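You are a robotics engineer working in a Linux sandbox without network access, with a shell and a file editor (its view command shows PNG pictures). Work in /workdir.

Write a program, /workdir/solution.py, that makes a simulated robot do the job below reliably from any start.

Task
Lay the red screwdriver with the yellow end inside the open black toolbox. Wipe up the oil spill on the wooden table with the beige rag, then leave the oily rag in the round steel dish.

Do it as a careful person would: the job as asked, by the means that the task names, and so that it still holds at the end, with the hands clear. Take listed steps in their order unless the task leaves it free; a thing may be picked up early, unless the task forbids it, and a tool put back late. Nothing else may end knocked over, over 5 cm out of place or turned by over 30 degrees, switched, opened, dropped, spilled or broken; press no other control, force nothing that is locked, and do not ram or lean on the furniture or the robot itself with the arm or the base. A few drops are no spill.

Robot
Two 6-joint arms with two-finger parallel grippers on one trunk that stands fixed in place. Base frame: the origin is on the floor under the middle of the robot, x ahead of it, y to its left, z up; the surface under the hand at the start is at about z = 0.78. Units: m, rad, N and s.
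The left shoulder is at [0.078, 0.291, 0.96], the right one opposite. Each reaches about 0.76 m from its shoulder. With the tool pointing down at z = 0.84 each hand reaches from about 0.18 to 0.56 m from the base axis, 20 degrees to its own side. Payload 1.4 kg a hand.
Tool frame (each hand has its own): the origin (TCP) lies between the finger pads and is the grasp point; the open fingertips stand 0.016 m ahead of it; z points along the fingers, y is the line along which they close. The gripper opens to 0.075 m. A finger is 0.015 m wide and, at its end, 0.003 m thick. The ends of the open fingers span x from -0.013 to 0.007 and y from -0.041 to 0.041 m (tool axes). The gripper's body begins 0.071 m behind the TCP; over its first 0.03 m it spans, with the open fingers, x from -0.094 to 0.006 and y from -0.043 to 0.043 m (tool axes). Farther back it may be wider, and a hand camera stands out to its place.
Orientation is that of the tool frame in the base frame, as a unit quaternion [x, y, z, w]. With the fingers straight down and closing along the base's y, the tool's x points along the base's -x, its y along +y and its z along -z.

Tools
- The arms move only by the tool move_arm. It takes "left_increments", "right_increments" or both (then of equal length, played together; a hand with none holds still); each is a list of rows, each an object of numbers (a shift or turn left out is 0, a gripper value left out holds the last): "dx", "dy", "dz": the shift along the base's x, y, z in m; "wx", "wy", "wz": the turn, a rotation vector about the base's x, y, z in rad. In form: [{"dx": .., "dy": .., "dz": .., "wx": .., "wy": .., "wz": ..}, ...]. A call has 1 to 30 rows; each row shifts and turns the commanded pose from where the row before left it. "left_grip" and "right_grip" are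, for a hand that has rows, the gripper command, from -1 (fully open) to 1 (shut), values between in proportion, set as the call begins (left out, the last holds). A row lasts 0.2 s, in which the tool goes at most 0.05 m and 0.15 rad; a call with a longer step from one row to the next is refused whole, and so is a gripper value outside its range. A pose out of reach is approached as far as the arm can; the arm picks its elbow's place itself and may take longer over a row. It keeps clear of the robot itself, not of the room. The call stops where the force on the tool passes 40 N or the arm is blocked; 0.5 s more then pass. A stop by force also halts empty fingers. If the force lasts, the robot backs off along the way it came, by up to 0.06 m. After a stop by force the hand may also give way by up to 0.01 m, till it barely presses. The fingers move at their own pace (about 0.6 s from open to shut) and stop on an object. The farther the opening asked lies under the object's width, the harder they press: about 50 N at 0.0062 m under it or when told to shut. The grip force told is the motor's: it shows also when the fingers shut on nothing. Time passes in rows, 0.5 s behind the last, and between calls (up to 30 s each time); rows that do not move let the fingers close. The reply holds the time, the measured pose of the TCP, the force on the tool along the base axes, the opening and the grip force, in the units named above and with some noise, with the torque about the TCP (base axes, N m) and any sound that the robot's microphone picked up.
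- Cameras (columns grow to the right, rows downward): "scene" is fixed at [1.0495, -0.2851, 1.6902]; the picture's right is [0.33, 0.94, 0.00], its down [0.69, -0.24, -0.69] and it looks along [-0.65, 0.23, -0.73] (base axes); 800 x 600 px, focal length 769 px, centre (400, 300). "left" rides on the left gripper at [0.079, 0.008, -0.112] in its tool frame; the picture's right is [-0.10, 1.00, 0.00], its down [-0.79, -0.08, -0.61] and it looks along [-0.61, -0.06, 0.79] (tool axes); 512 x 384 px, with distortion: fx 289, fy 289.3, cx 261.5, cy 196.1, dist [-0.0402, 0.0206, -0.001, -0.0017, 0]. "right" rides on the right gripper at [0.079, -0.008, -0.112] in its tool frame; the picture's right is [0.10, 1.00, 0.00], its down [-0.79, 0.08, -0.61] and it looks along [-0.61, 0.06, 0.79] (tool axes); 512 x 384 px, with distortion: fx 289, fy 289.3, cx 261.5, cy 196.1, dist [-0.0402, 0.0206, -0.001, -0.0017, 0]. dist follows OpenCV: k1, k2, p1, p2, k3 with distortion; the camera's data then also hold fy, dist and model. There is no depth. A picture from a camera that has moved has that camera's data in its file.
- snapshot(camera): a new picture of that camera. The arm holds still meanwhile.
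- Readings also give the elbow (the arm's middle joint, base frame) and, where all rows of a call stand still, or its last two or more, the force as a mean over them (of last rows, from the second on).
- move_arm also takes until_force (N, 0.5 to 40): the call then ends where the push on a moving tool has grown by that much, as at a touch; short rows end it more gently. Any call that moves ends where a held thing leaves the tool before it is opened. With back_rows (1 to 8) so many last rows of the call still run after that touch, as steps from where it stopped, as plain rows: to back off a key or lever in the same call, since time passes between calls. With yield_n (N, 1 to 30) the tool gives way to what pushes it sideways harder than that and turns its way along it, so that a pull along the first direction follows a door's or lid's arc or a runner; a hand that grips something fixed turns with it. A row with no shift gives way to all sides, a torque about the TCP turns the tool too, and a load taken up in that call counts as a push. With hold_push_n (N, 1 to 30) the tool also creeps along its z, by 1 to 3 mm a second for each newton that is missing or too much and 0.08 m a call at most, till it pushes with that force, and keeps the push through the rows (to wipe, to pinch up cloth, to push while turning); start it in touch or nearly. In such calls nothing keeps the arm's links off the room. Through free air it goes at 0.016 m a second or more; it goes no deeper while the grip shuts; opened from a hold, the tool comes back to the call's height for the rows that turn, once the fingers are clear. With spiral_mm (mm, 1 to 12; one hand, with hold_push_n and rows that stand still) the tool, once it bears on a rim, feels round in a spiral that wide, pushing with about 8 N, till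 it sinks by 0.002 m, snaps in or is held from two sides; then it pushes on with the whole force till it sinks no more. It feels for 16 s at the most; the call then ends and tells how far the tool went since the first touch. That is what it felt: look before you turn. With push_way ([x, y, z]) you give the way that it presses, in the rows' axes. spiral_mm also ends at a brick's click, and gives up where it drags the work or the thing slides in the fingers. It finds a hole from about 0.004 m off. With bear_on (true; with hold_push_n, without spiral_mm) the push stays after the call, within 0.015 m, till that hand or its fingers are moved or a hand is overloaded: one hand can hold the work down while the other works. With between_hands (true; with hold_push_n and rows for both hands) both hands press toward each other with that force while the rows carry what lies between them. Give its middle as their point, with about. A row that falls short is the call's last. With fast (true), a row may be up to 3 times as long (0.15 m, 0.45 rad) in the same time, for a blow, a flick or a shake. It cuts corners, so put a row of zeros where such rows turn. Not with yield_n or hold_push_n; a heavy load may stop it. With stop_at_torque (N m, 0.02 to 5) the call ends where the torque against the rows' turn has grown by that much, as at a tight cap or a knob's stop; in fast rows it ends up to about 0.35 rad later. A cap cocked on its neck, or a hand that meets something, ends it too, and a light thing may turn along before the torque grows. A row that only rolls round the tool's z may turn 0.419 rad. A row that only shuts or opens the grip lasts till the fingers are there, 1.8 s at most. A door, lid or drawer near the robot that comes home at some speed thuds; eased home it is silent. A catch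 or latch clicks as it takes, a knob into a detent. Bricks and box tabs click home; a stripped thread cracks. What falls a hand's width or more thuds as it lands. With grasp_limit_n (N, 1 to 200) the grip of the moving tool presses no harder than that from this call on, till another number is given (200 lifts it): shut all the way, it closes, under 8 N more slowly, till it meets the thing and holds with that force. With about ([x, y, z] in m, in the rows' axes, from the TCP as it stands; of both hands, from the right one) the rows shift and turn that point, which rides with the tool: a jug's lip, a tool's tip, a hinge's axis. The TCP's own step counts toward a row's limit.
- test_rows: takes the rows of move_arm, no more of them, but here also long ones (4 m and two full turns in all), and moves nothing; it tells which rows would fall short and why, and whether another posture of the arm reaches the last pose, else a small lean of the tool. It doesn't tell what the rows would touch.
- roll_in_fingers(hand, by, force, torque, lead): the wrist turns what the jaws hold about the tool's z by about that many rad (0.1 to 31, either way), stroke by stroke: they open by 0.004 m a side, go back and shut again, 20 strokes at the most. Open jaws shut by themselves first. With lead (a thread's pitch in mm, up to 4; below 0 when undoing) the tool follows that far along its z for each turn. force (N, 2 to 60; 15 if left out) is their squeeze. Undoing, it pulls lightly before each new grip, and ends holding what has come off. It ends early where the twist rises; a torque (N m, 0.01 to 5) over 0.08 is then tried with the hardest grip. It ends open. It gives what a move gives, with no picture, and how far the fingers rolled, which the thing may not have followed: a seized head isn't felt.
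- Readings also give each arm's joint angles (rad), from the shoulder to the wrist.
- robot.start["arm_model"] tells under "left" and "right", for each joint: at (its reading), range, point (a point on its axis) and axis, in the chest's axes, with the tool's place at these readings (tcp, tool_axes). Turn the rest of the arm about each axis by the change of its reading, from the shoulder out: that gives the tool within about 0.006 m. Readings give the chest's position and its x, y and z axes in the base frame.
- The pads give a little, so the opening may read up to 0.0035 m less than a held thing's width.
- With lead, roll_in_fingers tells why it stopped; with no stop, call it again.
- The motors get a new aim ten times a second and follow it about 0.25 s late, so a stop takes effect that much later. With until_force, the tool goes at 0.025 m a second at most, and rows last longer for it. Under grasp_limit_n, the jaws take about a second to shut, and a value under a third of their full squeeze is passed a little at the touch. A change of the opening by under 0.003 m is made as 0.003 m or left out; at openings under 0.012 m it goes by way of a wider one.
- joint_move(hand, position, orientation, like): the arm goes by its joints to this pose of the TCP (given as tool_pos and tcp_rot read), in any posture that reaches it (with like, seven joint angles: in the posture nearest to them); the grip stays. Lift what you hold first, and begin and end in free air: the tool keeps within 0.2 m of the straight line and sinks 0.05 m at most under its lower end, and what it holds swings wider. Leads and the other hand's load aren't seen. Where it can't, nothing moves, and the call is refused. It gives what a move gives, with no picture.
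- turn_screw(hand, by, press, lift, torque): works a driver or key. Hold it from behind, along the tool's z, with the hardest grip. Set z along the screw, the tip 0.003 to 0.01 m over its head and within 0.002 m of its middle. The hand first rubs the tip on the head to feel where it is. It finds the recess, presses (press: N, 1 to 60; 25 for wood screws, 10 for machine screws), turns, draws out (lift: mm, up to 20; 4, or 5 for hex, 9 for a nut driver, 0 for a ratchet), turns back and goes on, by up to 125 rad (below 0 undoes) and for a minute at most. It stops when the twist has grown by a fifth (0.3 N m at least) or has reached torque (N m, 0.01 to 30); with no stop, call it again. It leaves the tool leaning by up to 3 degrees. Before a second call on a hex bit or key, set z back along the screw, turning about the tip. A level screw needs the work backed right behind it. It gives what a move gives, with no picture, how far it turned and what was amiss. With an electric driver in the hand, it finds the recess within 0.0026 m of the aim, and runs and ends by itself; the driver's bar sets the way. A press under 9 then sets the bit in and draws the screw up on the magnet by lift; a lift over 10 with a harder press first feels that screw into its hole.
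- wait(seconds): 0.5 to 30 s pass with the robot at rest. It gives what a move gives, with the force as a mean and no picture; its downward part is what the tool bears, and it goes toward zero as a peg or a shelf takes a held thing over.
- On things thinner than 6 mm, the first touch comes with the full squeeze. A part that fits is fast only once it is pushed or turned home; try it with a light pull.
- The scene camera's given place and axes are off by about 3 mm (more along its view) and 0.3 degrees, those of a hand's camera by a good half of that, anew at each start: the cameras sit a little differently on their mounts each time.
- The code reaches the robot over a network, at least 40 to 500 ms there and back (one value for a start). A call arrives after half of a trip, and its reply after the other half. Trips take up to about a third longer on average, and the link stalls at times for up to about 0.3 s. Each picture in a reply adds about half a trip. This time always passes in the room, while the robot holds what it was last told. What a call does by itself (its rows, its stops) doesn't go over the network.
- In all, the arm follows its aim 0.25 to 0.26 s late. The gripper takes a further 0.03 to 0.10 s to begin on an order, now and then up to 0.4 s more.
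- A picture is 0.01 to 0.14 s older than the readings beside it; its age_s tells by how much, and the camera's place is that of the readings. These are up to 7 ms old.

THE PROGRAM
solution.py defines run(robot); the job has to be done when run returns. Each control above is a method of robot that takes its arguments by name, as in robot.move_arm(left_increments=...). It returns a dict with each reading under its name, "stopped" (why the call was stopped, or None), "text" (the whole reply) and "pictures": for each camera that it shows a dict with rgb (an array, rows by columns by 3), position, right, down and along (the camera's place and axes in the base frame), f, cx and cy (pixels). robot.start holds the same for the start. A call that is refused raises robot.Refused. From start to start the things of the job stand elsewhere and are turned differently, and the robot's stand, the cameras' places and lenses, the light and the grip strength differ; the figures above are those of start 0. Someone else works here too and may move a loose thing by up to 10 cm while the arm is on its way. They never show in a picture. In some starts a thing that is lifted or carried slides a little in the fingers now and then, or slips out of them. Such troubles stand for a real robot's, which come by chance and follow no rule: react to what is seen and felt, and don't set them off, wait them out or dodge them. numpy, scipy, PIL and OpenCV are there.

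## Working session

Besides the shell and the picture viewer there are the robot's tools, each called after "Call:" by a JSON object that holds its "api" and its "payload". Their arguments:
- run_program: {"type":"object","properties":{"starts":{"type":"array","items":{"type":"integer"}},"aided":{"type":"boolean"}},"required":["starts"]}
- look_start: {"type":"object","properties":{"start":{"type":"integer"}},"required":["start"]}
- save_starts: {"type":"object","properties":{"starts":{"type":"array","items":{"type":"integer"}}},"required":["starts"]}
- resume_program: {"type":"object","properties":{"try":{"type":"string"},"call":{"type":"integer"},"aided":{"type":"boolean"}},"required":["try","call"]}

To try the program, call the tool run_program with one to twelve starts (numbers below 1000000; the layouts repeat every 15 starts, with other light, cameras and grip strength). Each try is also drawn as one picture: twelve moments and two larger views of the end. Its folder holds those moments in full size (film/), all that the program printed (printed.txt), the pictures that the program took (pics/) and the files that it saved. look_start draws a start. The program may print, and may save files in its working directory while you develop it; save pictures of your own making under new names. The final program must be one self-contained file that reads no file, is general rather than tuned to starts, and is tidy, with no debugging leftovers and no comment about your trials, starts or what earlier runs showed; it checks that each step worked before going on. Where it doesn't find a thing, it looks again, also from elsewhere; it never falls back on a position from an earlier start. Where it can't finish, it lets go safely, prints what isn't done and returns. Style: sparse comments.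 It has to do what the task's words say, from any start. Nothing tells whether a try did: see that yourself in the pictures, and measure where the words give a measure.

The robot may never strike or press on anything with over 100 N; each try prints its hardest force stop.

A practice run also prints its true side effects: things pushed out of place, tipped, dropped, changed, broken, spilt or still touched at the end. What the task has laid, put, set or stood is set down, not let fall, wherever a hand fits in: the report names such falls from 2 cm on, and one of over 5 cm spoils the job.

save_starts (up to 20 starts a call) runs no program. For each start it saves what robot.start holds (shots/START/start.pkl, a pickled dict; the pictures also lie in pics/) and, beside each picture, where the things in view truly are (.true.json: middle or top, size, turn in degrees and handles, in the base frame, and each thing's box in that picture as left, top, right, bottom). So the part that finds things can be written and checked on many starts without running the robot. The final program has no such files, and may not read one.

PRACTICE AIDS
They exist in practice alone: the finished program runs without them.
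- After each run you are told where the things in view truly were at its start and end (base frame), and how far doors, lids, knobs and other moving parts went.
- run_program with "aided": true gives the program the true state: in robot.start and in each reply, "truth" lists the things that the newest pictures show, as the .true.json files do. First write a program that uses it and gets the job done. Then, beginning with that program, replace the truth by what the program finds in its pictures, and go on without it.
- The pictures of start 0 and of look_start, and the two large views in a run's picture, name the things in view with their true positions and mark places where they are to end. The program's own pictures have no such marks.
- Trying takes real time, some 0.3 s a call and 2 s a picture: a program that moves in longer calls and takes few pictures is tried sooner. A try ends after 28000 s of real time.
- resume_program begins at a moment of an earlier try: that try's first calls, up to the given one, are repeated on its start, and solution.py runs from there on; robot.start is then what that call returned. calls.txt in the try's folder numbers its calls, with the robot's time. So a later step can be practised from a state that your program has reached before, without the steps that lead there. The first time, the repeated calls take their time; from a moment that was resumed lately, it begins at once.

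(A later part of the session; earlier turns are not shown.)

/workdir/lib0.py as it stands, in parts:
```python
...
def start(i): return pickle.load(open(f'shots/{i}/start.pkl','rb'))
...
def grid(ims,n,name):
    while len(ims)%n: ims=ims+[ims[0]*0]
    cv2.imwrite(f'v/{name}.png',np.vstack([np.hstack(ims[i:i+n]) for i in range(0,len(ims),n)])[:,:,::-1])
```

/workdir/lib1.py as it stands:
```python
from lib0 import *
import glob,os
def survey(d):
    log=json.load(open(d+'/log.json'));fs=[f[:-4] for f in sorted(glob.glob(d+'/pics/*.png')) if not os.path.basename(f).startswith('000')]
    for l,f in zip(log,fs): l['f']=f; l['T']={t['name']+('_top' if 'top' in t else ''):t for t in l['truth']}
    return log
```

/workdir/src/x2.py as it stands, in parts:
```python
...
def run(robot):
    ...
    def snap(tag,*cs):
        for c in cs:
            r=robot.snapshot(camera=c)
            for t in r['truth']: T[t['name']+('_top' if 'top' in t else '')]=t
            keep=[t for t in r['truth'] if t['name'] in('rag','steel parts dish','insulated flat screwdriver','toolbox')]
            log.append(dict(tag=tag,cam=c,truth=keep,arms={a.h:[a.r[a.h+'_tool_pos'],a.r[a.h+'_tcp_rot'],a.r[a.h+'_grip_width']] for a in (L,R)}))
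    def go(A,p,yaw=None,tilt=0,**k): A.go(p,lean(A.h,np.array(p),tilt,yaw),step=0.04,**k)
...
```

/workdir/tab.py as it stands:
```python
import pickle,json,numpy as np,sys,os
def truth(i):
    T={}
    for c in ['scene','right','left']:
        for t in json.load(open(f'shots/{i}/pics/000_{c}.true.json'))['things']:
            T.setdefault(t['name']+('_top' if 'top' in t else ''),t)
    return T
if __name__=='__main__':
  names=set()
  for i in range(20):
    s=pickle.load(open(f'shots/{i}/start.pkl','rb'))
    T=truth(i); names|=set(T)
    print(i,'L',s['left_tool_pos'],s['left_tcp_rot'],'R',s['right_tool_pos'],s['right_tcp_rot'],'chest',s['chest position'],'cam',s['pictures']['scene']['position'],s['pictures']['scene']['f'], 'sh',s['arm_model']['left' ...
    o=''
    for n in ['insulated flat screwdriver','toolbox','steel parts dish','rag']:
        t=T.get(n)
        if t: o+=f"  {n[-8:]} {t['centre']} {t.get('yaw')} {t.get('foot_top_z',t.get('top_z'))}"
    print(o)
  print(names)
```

View /workdir/v/a.png

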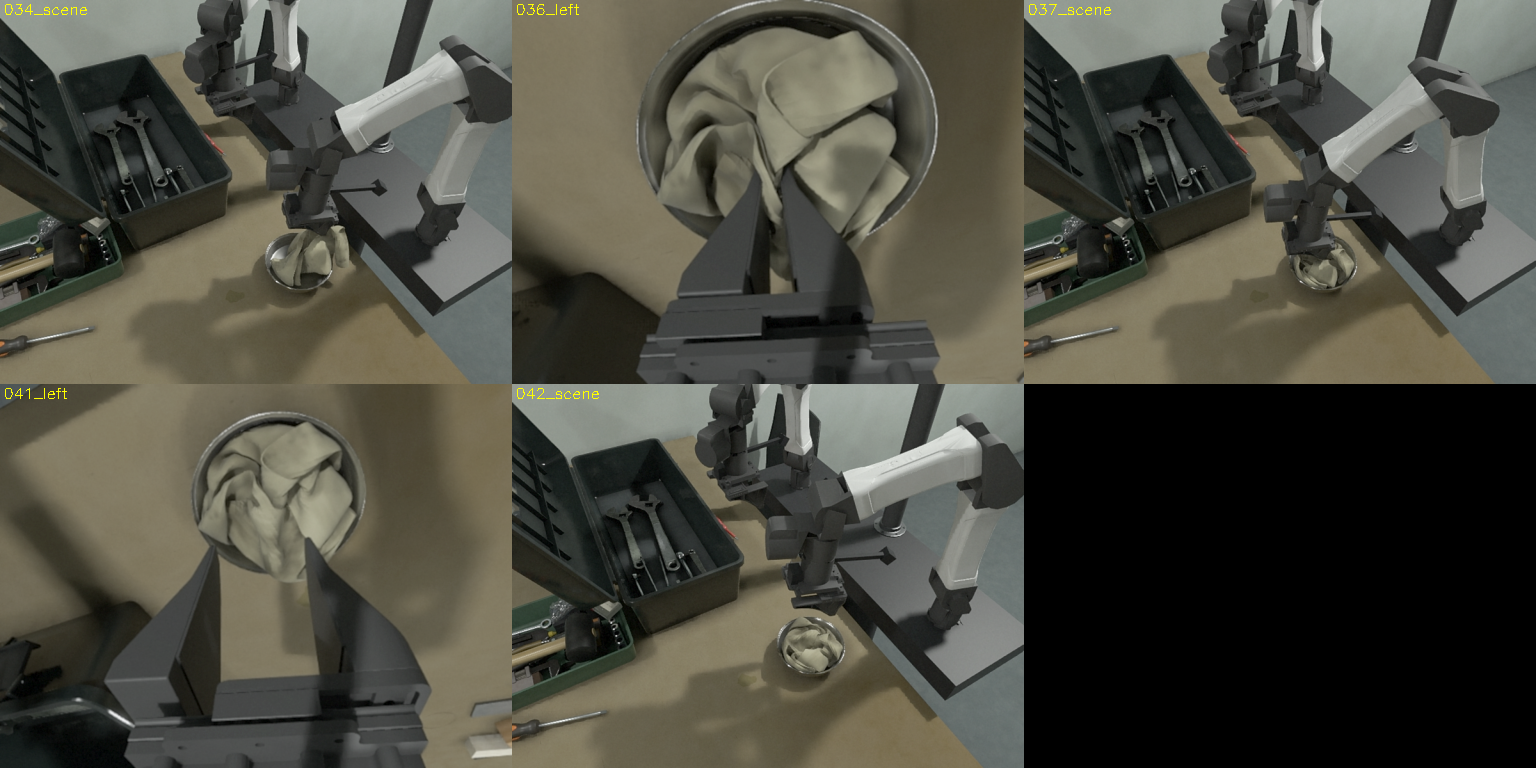

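```bash
cd /workdir
cat > src/p1.py <<'E'
"""Lay the red screwdriver in the toolbox, wipe up the oil, leave the rag in the dish."""
from collections import namedtuple
from itertools import product

import cv2
import numpy as np
from scipy import ndimage
from scipy.spatial.transform import Rotation

TABLE = 0.78
TRAVEL = 1.0
TIP = 0.016
FULL_OPEN = 0.075

BOX_RIM = np.array([0.14, 0.335])
BOX_FOOT = np.array([0.12, 0.317])
BOX_TOP = TABLE + 0.15
BOX_FLOOR = TABLE + 0.004
DISH_RADIUS = 0.073
DISH_TOP = TABLE + 0.042
DRIVER_AXIS = TABLE + 0.012
DRIVER_BUTT, DRIVER_TIP = -0.048, 0.119
RAG_LEVEL = TABLE + 0.018

SIDE = {"left": 1, "right": -1}
UP = np.array([0.0, 0.0, 1.0])
DOWN = np.diag([-1.0, 1.0, -1.0])
UPPER_ARM, FOREARM, FOREARM_KINK = 0.264, 0.2522, 0.2402
JOINT_RANGE = np.array([[-2.5, 2.5], [-1.53, 2.05], [0.45, 3.05],
                        [-1.535, 1.535], [0.04, 3.1], [-2.059, 2.059]])

Box = namedtuple("Box", "centre yaw")
Driver = namedtuple("Driver", "grip axis")
Patch = namedtuple("Patch", "centre points area whole")


# Geometry. A pose is (x, y, z, lean about x, lean about y, yaw) of a downward tool.

def norm(v):
    return np.linalg.norm(v, axis=-1)


def unit(v):
    return v / norm(v)[..., None]


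def heading(angle):
    return np.stack([np.cos(angle), np.sin(angle)], -1)


def plane_turn(angle):
    return np.array([heading(angle), heading(angle + np.pi / 2)]).T


def at_height(xy, z):
    xy = np.asarray(xy, float)[..., :2]
    return np.concatenate([xy, np.full(xy.shape[:-1] + (1,), z)], -1)


def turn(vectors):
    vectors = np.asarray(vectors, float)
    return Rotation.from_rotvec(vectors.reshape(-1, 3)).as_matrix().reshape(vectors.shape + (3,))


def axes_of(pose):
    return turn(pose[..., 3:] * [1, 1, 0]) @ turn(pose[..., 3:] * UP) @ DOWN


def pose_of(place, axes):
    back = -axes[..., 2]
    lean = np.cross(UP, back) / np.sinc(np.arccos(np.clip(back[..., 2:], -1, 1)) / np.pi)
    rest = turn(-lean) @ axes @ DOWN
    yaw = np.arctan2(rest[..., 1, :1], rest[..., 0, :1])
    return np.concatenate([np.broadcast_to(place, lean.shape), lean[..., :2], yaw], -1)


def upright(xy, z, yaw):
    return np.array([xy[0], xy[1], z, 0.0, 0.0, yaw])


def shifted(pose, shift):
    shift = np.asarray(shift, float)
    return pose + np.concatenate([shift, np.zeros_like(shift)], -1)


def shoulder(hand):
    return np.array([0.06, 0.3 * SIDE[hand], 0.96])


def bearing(hand, place):
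    away = np.asarray(place)[..., :2] - shoulder(hand)[:2]
    return np.arctan2(away[..., 1], away[..., 0])


def posture(hand, pose):
    """Room to the joint limits (rad), and the places of shoulder, elbow and wrist parts."""
    x, y, z = np.moveaxis(axes_of(pose), -1, 0)
    wrist = pose[..., :3] - 0.1663 * z - 0.044 * x
    swing = bearing(hand, wrist)
    out = at_height(heading(swing), 0)
    across = np.cross(UP, out)
    pitch = np.arctan2(-z[..., 2], (z * out).sum(-1))
    link = np.cos(pitch)[..., None] * out - np.sin(pitch)[..., None] * UP
    motor = np.cross(link, across)
    root = shoulder(hand) + 0.02 * out
    knuckle = wrist - 0.074 * link
    far, high = ((knuckle - root) * out).sum(-1), (knuckle - root)[..., 2]
    fold = (far ** 2 + high ** 2 - UPPER_ARM ** 2 - FOREARM ** 2) / (2 * UPPER_ARM * FOREARM)
    bend = np.arccos(np.clip(fold, -1, 1))
    lift = np.arctan2(far, high) - np.arctan2(np.sin(bend), UPPER_ARM / FOREARM + np.cos(bend))
    joints = np.stack([swing, lift, bend + FOREARM_KINK,
                       pitch - lift - bend - FOREARM_KINK + np.pi / 2,
                       np.arccos((z * across).sum(-1)),
                       np.arctan2((y * motor).sum(-1), -(x * motor).sum(-1))], -1)
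    room = np.minimum(joints - JOINT_RANGE[:, 0], JOINT_RANGE[:, 1] - joints).min(-1)
    elbow = root + UPPER_ARM * (np.sin(lift)[..., None] * out + np.cos(lift)[..., None] * UP)
    return room, (root, elbow, knuckle, wrist, wrist + 0.07 * motor)


def reachable(hand, pose):
    return posture(hand, pose)[0] > 0.06


def leaned(hand, pose):
    """The pose, with the fingers leaned outward just as far as reaching it takes."""
    pose = np.asarray(pose, float)
    step = np.zeros_like(pose)
    step[..., 3:5] = heading(bearing(hand, pose) - np.pi / 2)
    amounts = np.arange(0, 1.1, 0.015)
    tries = pose[..., None, :] + amounts[:, None] * step[..., None, :]
    return pose + amounts[reachable(hand, tries).argmax(-1)][..., None] * step


def finger_outline(width, side):
    levels = [(TIP, 0.007, -0.013, 0.004), (-0.022, 0.007, -0.04, 0.013),
              (-0.058, 0.008, -0.094, 0.025), (-0.072, 0.008, -0.094, 0.025)]
    return np.array([[x, side * (width / 2 + y), z] for z, front, back, thick in levels
                     for x in (front, (front + back) / 2, back) for y in (0, thick)])


PALM = np.array(list(product((0.006, -0.044, -0.094), (-0.043, 0.043), (-0.066, -0.1))))
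HAND_CAMERA = np.array([0.086, 0.0, -0.121])


def to_base(pose, points):
    return pose[..., None, :3] + points @ np.swapaxes(axes_of(pose), -1, -2)


def tip_depth(pose, width):
    """How far the lowest corner of the fingertips lies under the TCP."""
    tips = np.vstack([finger_outline(width, side)[:6] for side in (-1, 1)])
    return pose[..., 2] - to_base(pose, tips)[..., 2].min(-1)


def to_block(points, low, high):
    gap = np.maximum(np.subtract(low, points), np.subtract(points, high))
    return norm(np.maximum(gap, 0)) + np.minimum(gap.max(-1), 0)


def to_post(points, xy, radius, top):
    section = np.stack([norm(points[..., :2] - xy[:2]), points[..., 2]], -1)
    return to_block(section, (-1, 0), (radius, top))


def in_box(box, points):
    return (np.asarray(points)[..., :2] - box.centre) @ plane_turn(box.yaw)


def from_box(box, points):
    return box.centre + np.asarray(points) @ plane_turn(box.yaw).T


def to_box(box, points):
    """Distance to the toolbox's walls, latches and open lid."""
    local = np.concatenate([in_box(box, points), points[..., 2:]], -1)
    local[..., 1] = np.abs(local[..., 1])
    depth = BOX_TOP - local[..., 2]
    inner = BOX_RIM - 0.011 - 0.1 * np.maximum(depth, 0)[..., None]
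    inside = (inner - np.abs(local[..., :2])).min(-1)
    walls = np.where(inside > 0, np.hypot(inside, np.minimum(depth, 0)),
                     to_block(local, (-BOX_RIM[0], -1, 0), (*BOX_RIM, BOX_TOP)))
    latch = to_block(local, (-0.158, 0.165, BOX_TOP - 0.085), (-0.135, 0.245, BOX_TOP - 0.025))
    lid = to_block(local, (BOX_RIM[0], -1, 0), (0.36, BOX_RIM[1], BOX_TOP + 0.27))
    return np.minimum(walls, np.minimum(latch, lid))


def clearance(hand, pose, width, box, dish=None):
    """Least distance from hand and forearm to the toolbox, the dish and the robot's stand."""
    fingers = np.vstack([finger_outline(width, side)[1::2] for side in (-1, 1)] + [PALM])
    stalk = np.linspace([-0.044, 0, -0.11], HAND_CAMERA, 5)
    _, (root, elbow, knuckle, wrist, motor) = posture(hand, pose)
    links = np.stack([wrist, motor, knuckle, (2 * knuckle + elbow) / 3], -2)
    points = np.concatenate([to_base(pose, np.vstack([fingers, stalk])), links], -2)
    radii = np.r_[np.zeros(len(fingers)), 0.03, 0.01, 0.01, 0.01, 0.024, 0.033, 0.04, 0.04, 0.03]
    gap = np.minimum(to_box(box, points),
                     to_block(points, (-0.1, -0.44, 0.79), (0.16, 0.44, 0.85)))
    gap = np.minimum(gap, to_post(points, shoulder(hand), 0.055, 1.05))
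    if dish is not None:
        gap = np.minimum(gap, to_post(points, dish, DISH_RADIUS, DISH_TOP))
    camera_height = points[..., -5, 2] - radii[-5] - TABLE
    return np.minimum((gap - radii).min(-1), camera_height - 0.015)
E
cat > src/p2.py <<'E'


# Vision. Colours are log ratios, taken relative to the wood in the same picture.

def blur(image, sigma):
    return cv2.GaussianBlur(image.astype(np.float32), (0, 0), sigma)


def ramp(value, zero, one):
    return np.clip((value - zero) / (one - zero), 0, 1)


def morph(mask, operation, size):
    disc = cv2.getStructuringElement(cv2.MORPH_ELLIPSE, (size, size))
    return cv2.morphologyEx(mask.astype(np.uint8), operation, disc) > 0


def blobs(mask, least):
    labels, count = ndimage.label(mask)
    sizes = np.bincount(labels.ravel())
    return [labels == i for i in range(1, count + 1) if sizes[i] >= least]


def lattice(low, high, cell):
    spans = [np.arange(a, b + cell / 2, cell) for a, b in zip(low, high)]
    return np.stack(np.meshgrid(*spans, indexing="ij"), -1)


def correlate(image, kernel):
    return cv2.filter2D(image.astype(np.float32), -1, kernel.astype(np.float32),
                        borderType=cv2.BORDER_CONSTANT)


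class View:
    """One picture with its camera, its colour maps and the pixels that the robot leaves free."""

    def __init__(self, name, picture, hands):
        self.name = name
        self.rgb = np.asarray(picture["rgb"])
        self.place = np.array(picture["position"], float)
        self.axes = np.array([picture[key] for key in ("right", "down", "along")], float).T
        self.focal = np.array([picture["f"], picture.get("fy", picture["f"])], float)
        self.middle = np.array([picture["cx"], picture["cy"]], float)
        self.dist = np.array(picture.get("dist", np.zeros(5)), float)
        self.free = ~self.robot_mask(hands)
        red, green, blue = np.moveaxis(np.log(blur(self.rgb, 1.5) + 2), -1, 0)
        maps = np.stack([red - green, green - blue, green])
        self.red, self.yellow, self.light = maps - self.wood_colour(maps)[:, None, None]

    def project(self, points):
        local = (points - self.place) @ self.axes
        flat = local[..., :2] / np.maximum(local[..., 2:], 0.01)
        square = np.minimum((flat ** 2).sum(-1, keepdims=True), 2)
        pixels = flat * (1 + self.dist[0] * square + self.dist[1] * square ** 2)
        return pixels * self.focal + self.middle, local[..., 2] > 0.01

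    def on_plane(self, mask, z):
        flat = (np.argwhere(mask)[:, ::-1] - self.middle) / self.focal
        flat = cv2.undistortPoints(flat[:, None], np.eye(3), self.dist)[:, 0]
        rays = at_height(flat, 1) @ self.axes.T
        return self.place[:2] + rays[:, :2] * (z - self.place[2]) / np.minimum(rays[:, 2:], -0.01)

    def sample(self, image, xy, z):
        pixels, ahead = self.project(at_height(xy, z))
        pixels = np.clip(pixels, -9, 9999).astype(np.float32)
        return ahead * cv2.remap(image.astype(np.float32), pixels, None, cv2.INTER_LINEAR)

    def sees(self, xy, z):
        return self.sample(self.free, xy, z) > 0.99

    def hull(self, points):
        mask = np.zeros(self.rgb.shape[:2], np.uint8)
        pixels, ahead = self.project(points)
        if ahead.sum() > 2:
            cv2.fillConvexPoly(mask, cv2.convexHull(pixels[ahead].astype(np.int32)), 1)
        return mask > 0

    def robot_mask(self, hands):
        mask = np.zeros(self.rgb.shape[:2], bool)
        ball = 0.045 * unit(np.array([p for p in product((-1, 0, 1), repeat=3) if any(p)], float))
        for hand, (pose, width) in hands.items():
            parts = [finger_outline(width, -1), finger_outline(width, 1), PALM + [0.003, 0, 0.008],
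                     PALM]
            if hand == self.name:
                for part in parts:
                    mask |= self.hull(to_base(pose, part))
                continue
            for part in (np.vstack(parts), np.vstack([PALM, HAND_CAMERA + ball / 2])):
                mask |= self.hull(to_base(pose, part))
            root, elbow, knuckle, wrist, motor = posture(hand, pose)[1]
            palm = to_base(pose, PALM).mean(0)
            for ends in ((root, elbow), (elbow, knuckle), (knuckle, wrist, motor, palm)):
                mask |= self.hull(np.vstack([end + ball for end in ends]))
        return morph(mask, cv2.MORPH_DILATE, 7 if self.name == "scene" else 15)

    def box_mask(self, box):
        corners = np.array(list(product((-1, 1), repeat=2)))
        rim, foot = (from_box(box, corners * (half + 0.015)) for half in (BOX_RIM, BOX_FOOT))
        rim, foot = at_height(rim, BOX_TOP), at_height(foot, TABLE)
        lid = rim[2:] + at_height(0.12 * heading(box.yaw), 0.27)
        mask = np.zeros(self.rgb.shape[:2], bool)
        for solid in (np.vstack([rim, foot]), np.vstack([rim[2:], lid, lid - 0.42 * UP])):
            mask |= self.hull(np.vstack([np.linspace(a, b, 20) for a in solid for b in solid]))
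        return mask

    def wood(self):
        return (ramp(self.red, -0.055, -0.025) * ramp(self.yellow, -0.19, -0.09)
                * ramp(self.light, -1.3, -0.7))

    def steel(self):
        return ramp(self.yellow, -0.1, -0.17) * ramp(self.light, -1.6, -1.1)

    def cloth(self):
        red = blur(self.red, 1.5)
        return ((red < -0.032) & (red > -0.13) & (self.yellow > -0.15) & (self.light > -1.5)
                & (self.yellow < 0.05 - 0.12 * self.light) & self.free)


def find_box(views):
    """Fit the outlines of the box's rim and foot to where the wood ends."""
    cell = 0.004
    ground = lattice((0.1, -1.1), (1.1, 0.5), cell)
    evidence = {BOX_TOP: 0, TABLE: 0}
    for view, z in product(views, evidence):
        spread, weight = (1.2, 1.0) if view.name == "scene" else (5.0, 0.7)
        seen = morph(view.sees(ground, z), cv2.MORPH_ERODE, 5)
        if view.name != "scene":
            seen &= norm(ground - view.place[:2]) < 0.5
        wood = view.sample(view.wood(), ground, z)
        edges = [blur(slope * seen, spread) for slope in np.gradient(wood)]
        bare = morph((wood > 0.8) & seen, cv2.MORPH_ERODE, 2 * int(1.7 * spread) + 1)
        evidence[z] = evidence[z] + weight * np.stack(edges + [bare])
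    window = lattice((-0.3, -0.4), (0.3, 0.4), cell)
    best, found = 4.0, None
    for yaw in np.radians(np.arange(-24, 25)):
        local = window @ plane_turn(yaw)
        score = -15 * abs(yaw)
        for z, half in ((BOX_TOP, BOX_RIM), (TABLE, BOX_FOOT)):
            beyond = np.abs(local) - half
            sides = ramp(np.abs(beyond), cell, 0) * (beyond[..., ::-1] < -0.015) * np.sign(local)
            sides[..., 0] = np.minimum(sides[..., 0], 0)
            normals = sides @ plane_turn(yaw).T
            kernels = [normals[..., 0], normals[..., 1], -0.03 * (beyond < 0).all(-1)]
            score = score + sum(map(correlate, evidence[z], kernels))
        if score.max() > best:
            best, found = score.max(), Box(ground.reshape(-1, 2)[score.argmax()], yaw)
    return found


def refit_near_rim(view, box, place):
    """Shift the box to where a hand above it sees the rim next to the robot."""
    along = in_box(box, place)[1]
    strip = lattice((-BOX_RIM[0] - 0.035, along - 0.07), (-BOX_RIM[0] + 0.035, along + 0.07), 0.001)
    ground = from_box(box, strip)
    seen = view.sees(ground, BOX_TOP)
    wood = view.sample(view.wood(), ground, BOX_TOP)
    drop = ((wood[:-6] - wood[6:]) * (seen[:-6] & seen[6:])).sum(1)
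    drop = ndimage.gaussian_filter1d(drop, 2)
    if drop.max() < 15:
        return box
    return Box(from_box(box, [strip[drop.argmax() + 3, 0, 0] + BOX_RIM[0], 0]), box.yaw)


def box_clutter(views, box):
    """A map of the box's floor that is high where tools show."""
    floor = lattice(-BOX_FOOT, BOX_FOOT, 0.004)
    ground = from_box(box, floor)
    total, weight = 0.03, 0.1
    for view in views:
        eye = in_box(box, view.place)
        at_rim = floor + (eye - floor) * (BOX_TOP - TABLE) / (view.place[2] - TABLE)
        seen = view.sees(ground, DRIVER_AXIS) & (np.abs(at_rim) < BOX_RIM - 0.02).all(-1)
        grey = np.log(blur(view.rgb.max(-1), 1.2) + 15)
        slope = np.hypot(*np.gradient(blur(view.sample(grey, ground, DRIVER_AXIS), 0.7)))
        total, weight = total + seen * ramp(slope, 0.03, 0.1), weight + seen
    inner = (np.abs(floor) < BOX_FOOT - 0.025).all(-1)
    return blur(np.where(inner, total / weight, 0.2), 1.5)


def find_driver(view):
    """The grip point on the handle and the way to the tip; no axis if the yellow end is hidden."""
    bright = view.red + view.light > -0.75
    red = morph((view.red > 0.4) & (view.yellow < 0.35) & bright, cv2.MORPH_CLOSE, 5)
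    yellow = (view.yellow > 0.55) & (view.red > -0.08) & (view.red < 0.4) & bright
    near_yellow = morph(morph(yellow, cv2.MORPH_OPEN, 3), cv2.MORPH_DILATE, 11)
    best, found = 0, None
    for blob in blobs(red, 25):
        points = view.on_plane(blob, DRIVER_AXIS)
        centre = points.mean(0)
        width, length = sorted(cv2.minAreaRect(points.astype(np.float32))[1])
        if norm(centre - shoulder("right")[:2]) > 0.66 or width > 0.06 or length > 0.19:
            continue
        score, driver = width * length, Driver(centre, None)
        seam = morph(blob, cv2.MORPH_DILATE, 11) & near_yellow
        if seam.sum() > 20 and length > 0.035 and width > 0.012:
            joint = view.on_plane(seam, DRIVER_AXIS).mean(0)
            away = points - joint
            axis = unit((away * norm(away)[:, None] ** 2).sum(0))
            score, driver = score + 1, Driver(joint + 0.011 * axis, axis)
        if score > best:
            best, found = score, driver
    return found


def find_dish(view, near=None, least=0.45):
    """The middle of a ring of steel with no bare wood inside it."""
    cell = 0.002
    low, high = ((0.05, -0.3), (0.85, 0.7)) if near is None else (near - 0.22, near + 0.22)
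    ground = lattice(low, high, cell)
    steel = view.sample(view.steel() * view.free, ground, DISH_TOP)
    wood = view.sample(view.wood() * view.free, ground, DISH_TOP)
    seen = morph(view.sees(ground, DISH_TOP), cv2.MORPH_ERODE, 5)
    window = lattice((-0.09, -0.09), (0.09, 0.09), cell) + 1e-9
    radius = norm(window)
    ring = ramp(np.abs(radius - DISH_RADIUS), 0.009, 0.002) * cell / (2 * np.pi * DISH_RADIUS)
    score = -sum(correlate(slope * seen, ring * unit(window)[..., i])
                 for i, slope in enumerate(np.gradient(steel)))
    inside = radius < DISH_RADIUS - 0.008
    score = blur(score - 2 * correlate(wood, inside / inside.sum()), 1)
    return ground.reshape(-1, 2)[score.argmax()] if score.max() > least else None


def table_patches(view, mask, box, z, least):
    """The parts of a pixel mask that lie on the open table, largest first."""
    cell = 0.002
    ground = lattice((0.12, -0.25), (0.98, 0.62), cell)
    free = view.free & ~view.box_mask(box)
    seen = view.sample(free, ground, z) > 0.99
    edge = morph(~seen, cv2.MORPH_DILATE, 5)
    patches = [Patch(ground[blob].mean(0), ground[blob], blob.sum() * cell ** 2,
                     (blob & edge).sum() < 0.5 * np.sqrt(blob.sum()))
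               for blob in blobs((view.sample(mask, ground, z) > 0.5) & seen, least / cell ** 2)]
    near = [patch for patch in patches if norm(patch.centre - shoulder("left")[:2]) < 0.82]
    return sorted(near, key=lambda patch: -patch.area)


def rag_mask(view):
    size = 5 if view.name == "scene" else 9
    mask = morph(morph(view.cloth(), cv2.MORPH_OPEN, size), cv2.MORPH_CLOSE, 2 * size + 1)
    return ndimage.binary_fill_holes(mask)


def find_rag(view, box):
    patches = table_patches(view, rag_mask(view), box, RAG_LEVEL, 0.004)
    return patches[0] if patches else None


def oil_tint(view, surround):
    """How much yellower each pixel is than wood would be in that place and shade."""
    rows, columns = np.indices(surround.shape) / 400
    shade = np.clip(view.light, -1.5, 0.5)
    terms = np.stack([np.ones_like(rows), rows, columns, rows ** 2, columns ** 2,
                      rows * columns, np.exp(-shade)], -1)
    tint = view.yellow - 1.5 * blur(view.red, 1.5)
    known, values = terms[surround][::5], tint[surround][::5]
    keep = values < np.percentile(values, 80)
    for _ in range(5):
        fit = np.linalg.lstsq(known[keep], values[keep], rcond=None)[0]
        keep = np.abs(values - known @ fit) < 0.05
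    return tint - terms @ fit


def find_oil(view, box, near=None, least=0.001):
    """Patches of oil, glints included, anywhere in reach or around a given place."""
    plain = view.free & ~view.box_mask(box) & ~morph(rag_mask(view), cv2.MORPH_DILATE, 5)
    plain &= (view.light > -1.3) & (view.red < 0.07)
    centre, radius = (shoulder("left")[:2] + [0.42, -0.1], 0.3) if near is None else (near, 0.14)
    around = norm(view.on_plane(np.ones_like(plain), TABLE) - centre).reshape(plain.shape) < radius
    surround = plain & around & (view.wood() > 0.3)
    if surround.sum() < 1000:
        return []
    tint = oil_tint(view, surround)
    oily = plain & around & (tint > 0.085) & (tint < 0.5) & (view.red > -0.07)
    oily = morph(oily, cv2.MORPH_OPEN, 3 if view.name == "scene" else 5)
    glints = morph(view.light > 0.55, cv2.MORPH_DILATE, 7) & morph(oily, cv2.MORPH_CLOSE, 31)
    oily = ndimage.binary_fill_holes(oily | glints)
    return table_patches(view, oily, box, TABLE, least)
E
cat > t1.py <<'E'
import sys,time
exec(open('src/p1.py').read()+open('src/p2.py').read())
from lib1 import start,load,survey,gam,grid,Rot
from tab import truth
def hands_of(s): return {h:(pose_of(np.array(s[h+'_tool_pos']),Rot.from_quat(s[h+'_tcp_rot']).as_matrix()),s[h+'_grip_width']) for h in SIDE}
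def true_of(i):
    T={}
    for j in range(i%15,100,15): T.update(truth(j))
    rag=np.array(T['rag']['centre'][:2]);t=T['insulated flat screwdriver'];ax=heading(np.radians(t['yaw']))
    return dict(rag=rag,oil=rag+[-.116,-.089],dish=np.array(T['steel parts dish']['centre'][:2]),box=np.array(T['toolbox_top']['top'][:2]),grip=np.array(t['centre'][:2])-.0355*ax,axis=ax)
mm=lambda v:str(np.round(np.array(v)*1000).astype(int).tolist()).replace(' ','')
def report(v,T,box):
    d=find_driver(v);o=f'{v.name[0]}: drv '
    o+='-' if d is None else mm(d.grip-T['grip'])+('?' if d.axis is None else '%d'%np.degrees(np.arctan2(T['axis'][0]*d.axis[1]-T['axis'][1]*d.axis[0],T['axis']@d.axis)))
    d=find_dish(v);o+=' dish '+('-' if d is None else mm(d-T['dish']))
    r=find_rag(v,box);o+=' rag '+('-' if r is None else mm(r.centre-T['rag'])+'%d%s'%(r.area*1e4,'w'*int(r.whole)))
    o+=' oil '+' '.join(mm(r.centre-T['oil'])+'%d%s'%(r.area*1e4,'w'*int(r.whole)) for r in find_oil(v,box))
    return o
if __name__=='__main__':
  E=[]
  for i in range(100):
    s=start(i);T=true_of(i);t=time.time()
    V=[View(c,s['pictures'][c],hands_of(s)) for c in ['scene','right','left']]
    b=find_box(V)
    e=[9,9,9] if b is None else [*(b.centre-T['box']),b.yaw];E.append(e)
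    if np.abs(e[:2]).max()>.014 or abs(e[2])>.02: print(i,mm(e),time.time()-t)
  print(np.mean(E,0),np.std(E,0))
E
python3 t1.py
```

```text
Traceback (most recent call last):
  File "/workdir/t1.py", line 23, in <module>
    V=[View(c,s['pictures'][c],hands_of(s)) for c in ['scene','right','left']]
       ~~~~^^^^^^^^^^^^^^^^^^^^^^^^^^^^^^^^
  File "<string>", line 249, in __init__
AttributeError: 'View' object has no attribute 'wood_colour'
```

```bash
cd /workdir; python3 - <<'E'
s=open('src/p2.py').read()
s=s.replace('''    def project(self, points):''','''    def wood_colour(self, maps):
        """The reddest of the common brownish colours."""
        red, yellow, light = maps
        brown = self.free & (yellow > 0.17) & (yellow < 0.55) & (light > 3.7)
        counts, bins = np.histogram(red[brown], 64, (-0.06, 0.26))
        counts = ndimage.gaussian_filter1d(counts.astype(float), 1.5)
        peaks = (counts == ndimage.maximum_filter1d(counts, 11)) & (counts > 0.2 * counts.max())
        if not peaks.any():
            return np.array([0.09, 0.3, 4.4])
        return np.median(maps[:, brown & (np.abs(red - bins[1:][peaks][-1]) < 0.02)], 1)

    def project(self, points):''')
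open('src/p2.py','w').write(s)
E
python3 t1.py
```

```text
36 [26,-8,0] 1.6627559661865234
38 [-22,6,-52] 1.6542861461639404
50 [286,42,0] 1.6423428058624268
68 [2,14,0] 1.6703848838806152
91 [2,-22,0] 1.662034273147583
95 [10,14,0] 1.6282031536102295
[ 0.0025 -0.0007 -0.0005] [0.0291 0.0074 0.0052]
```

```bash
cd /workdir; cat > t2.py <<'E'
from t1 import *
def drawbox(v,im,b,col):
    for z,half in ((BOX_TOP,BOX_RIM),(TABLE,BOX_FOOT)):
        c=np.array([[-1,-1],[-1,1],[1,1],[1,-1],[-1,-1]])*half
        P=np.vstack([np.linspace(c[k],c[k+1],30) for k in range(4)])
        px,ok=v.project(at_height(from_box(b,P),z))
        for p in px[ok]: cv2.circle(im,tuple(int(x) for x in p),1,col,-1)
if __name__=='__main__':
  ims=[]
  for i in [36,38,50,91]:
    s=start(i);T=true_of(i)
    V=[View(c,s['pictures'][c],hands_of(s)) for c in ['scene','right','left']]
    for v in V[:2]:
        a=gam(v.rgb).copy();drawbox(v,a,Box(T['box'],0),(0,255,0));a[morph(v.free,cv2.MORPH_GRADIENT,3)]=255,0,255
        w=np.dstack([v.wood()*255]*3).astype('uint8');w[~v.free]=0,0,120
        ims+=[cv2.resize(x,(400,300),interpolation=cv2.INTER_AREA) for x in (a,w)]
  grid(ims,4,'a')
E
python3 t2.py
```

```text
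(no output)
```

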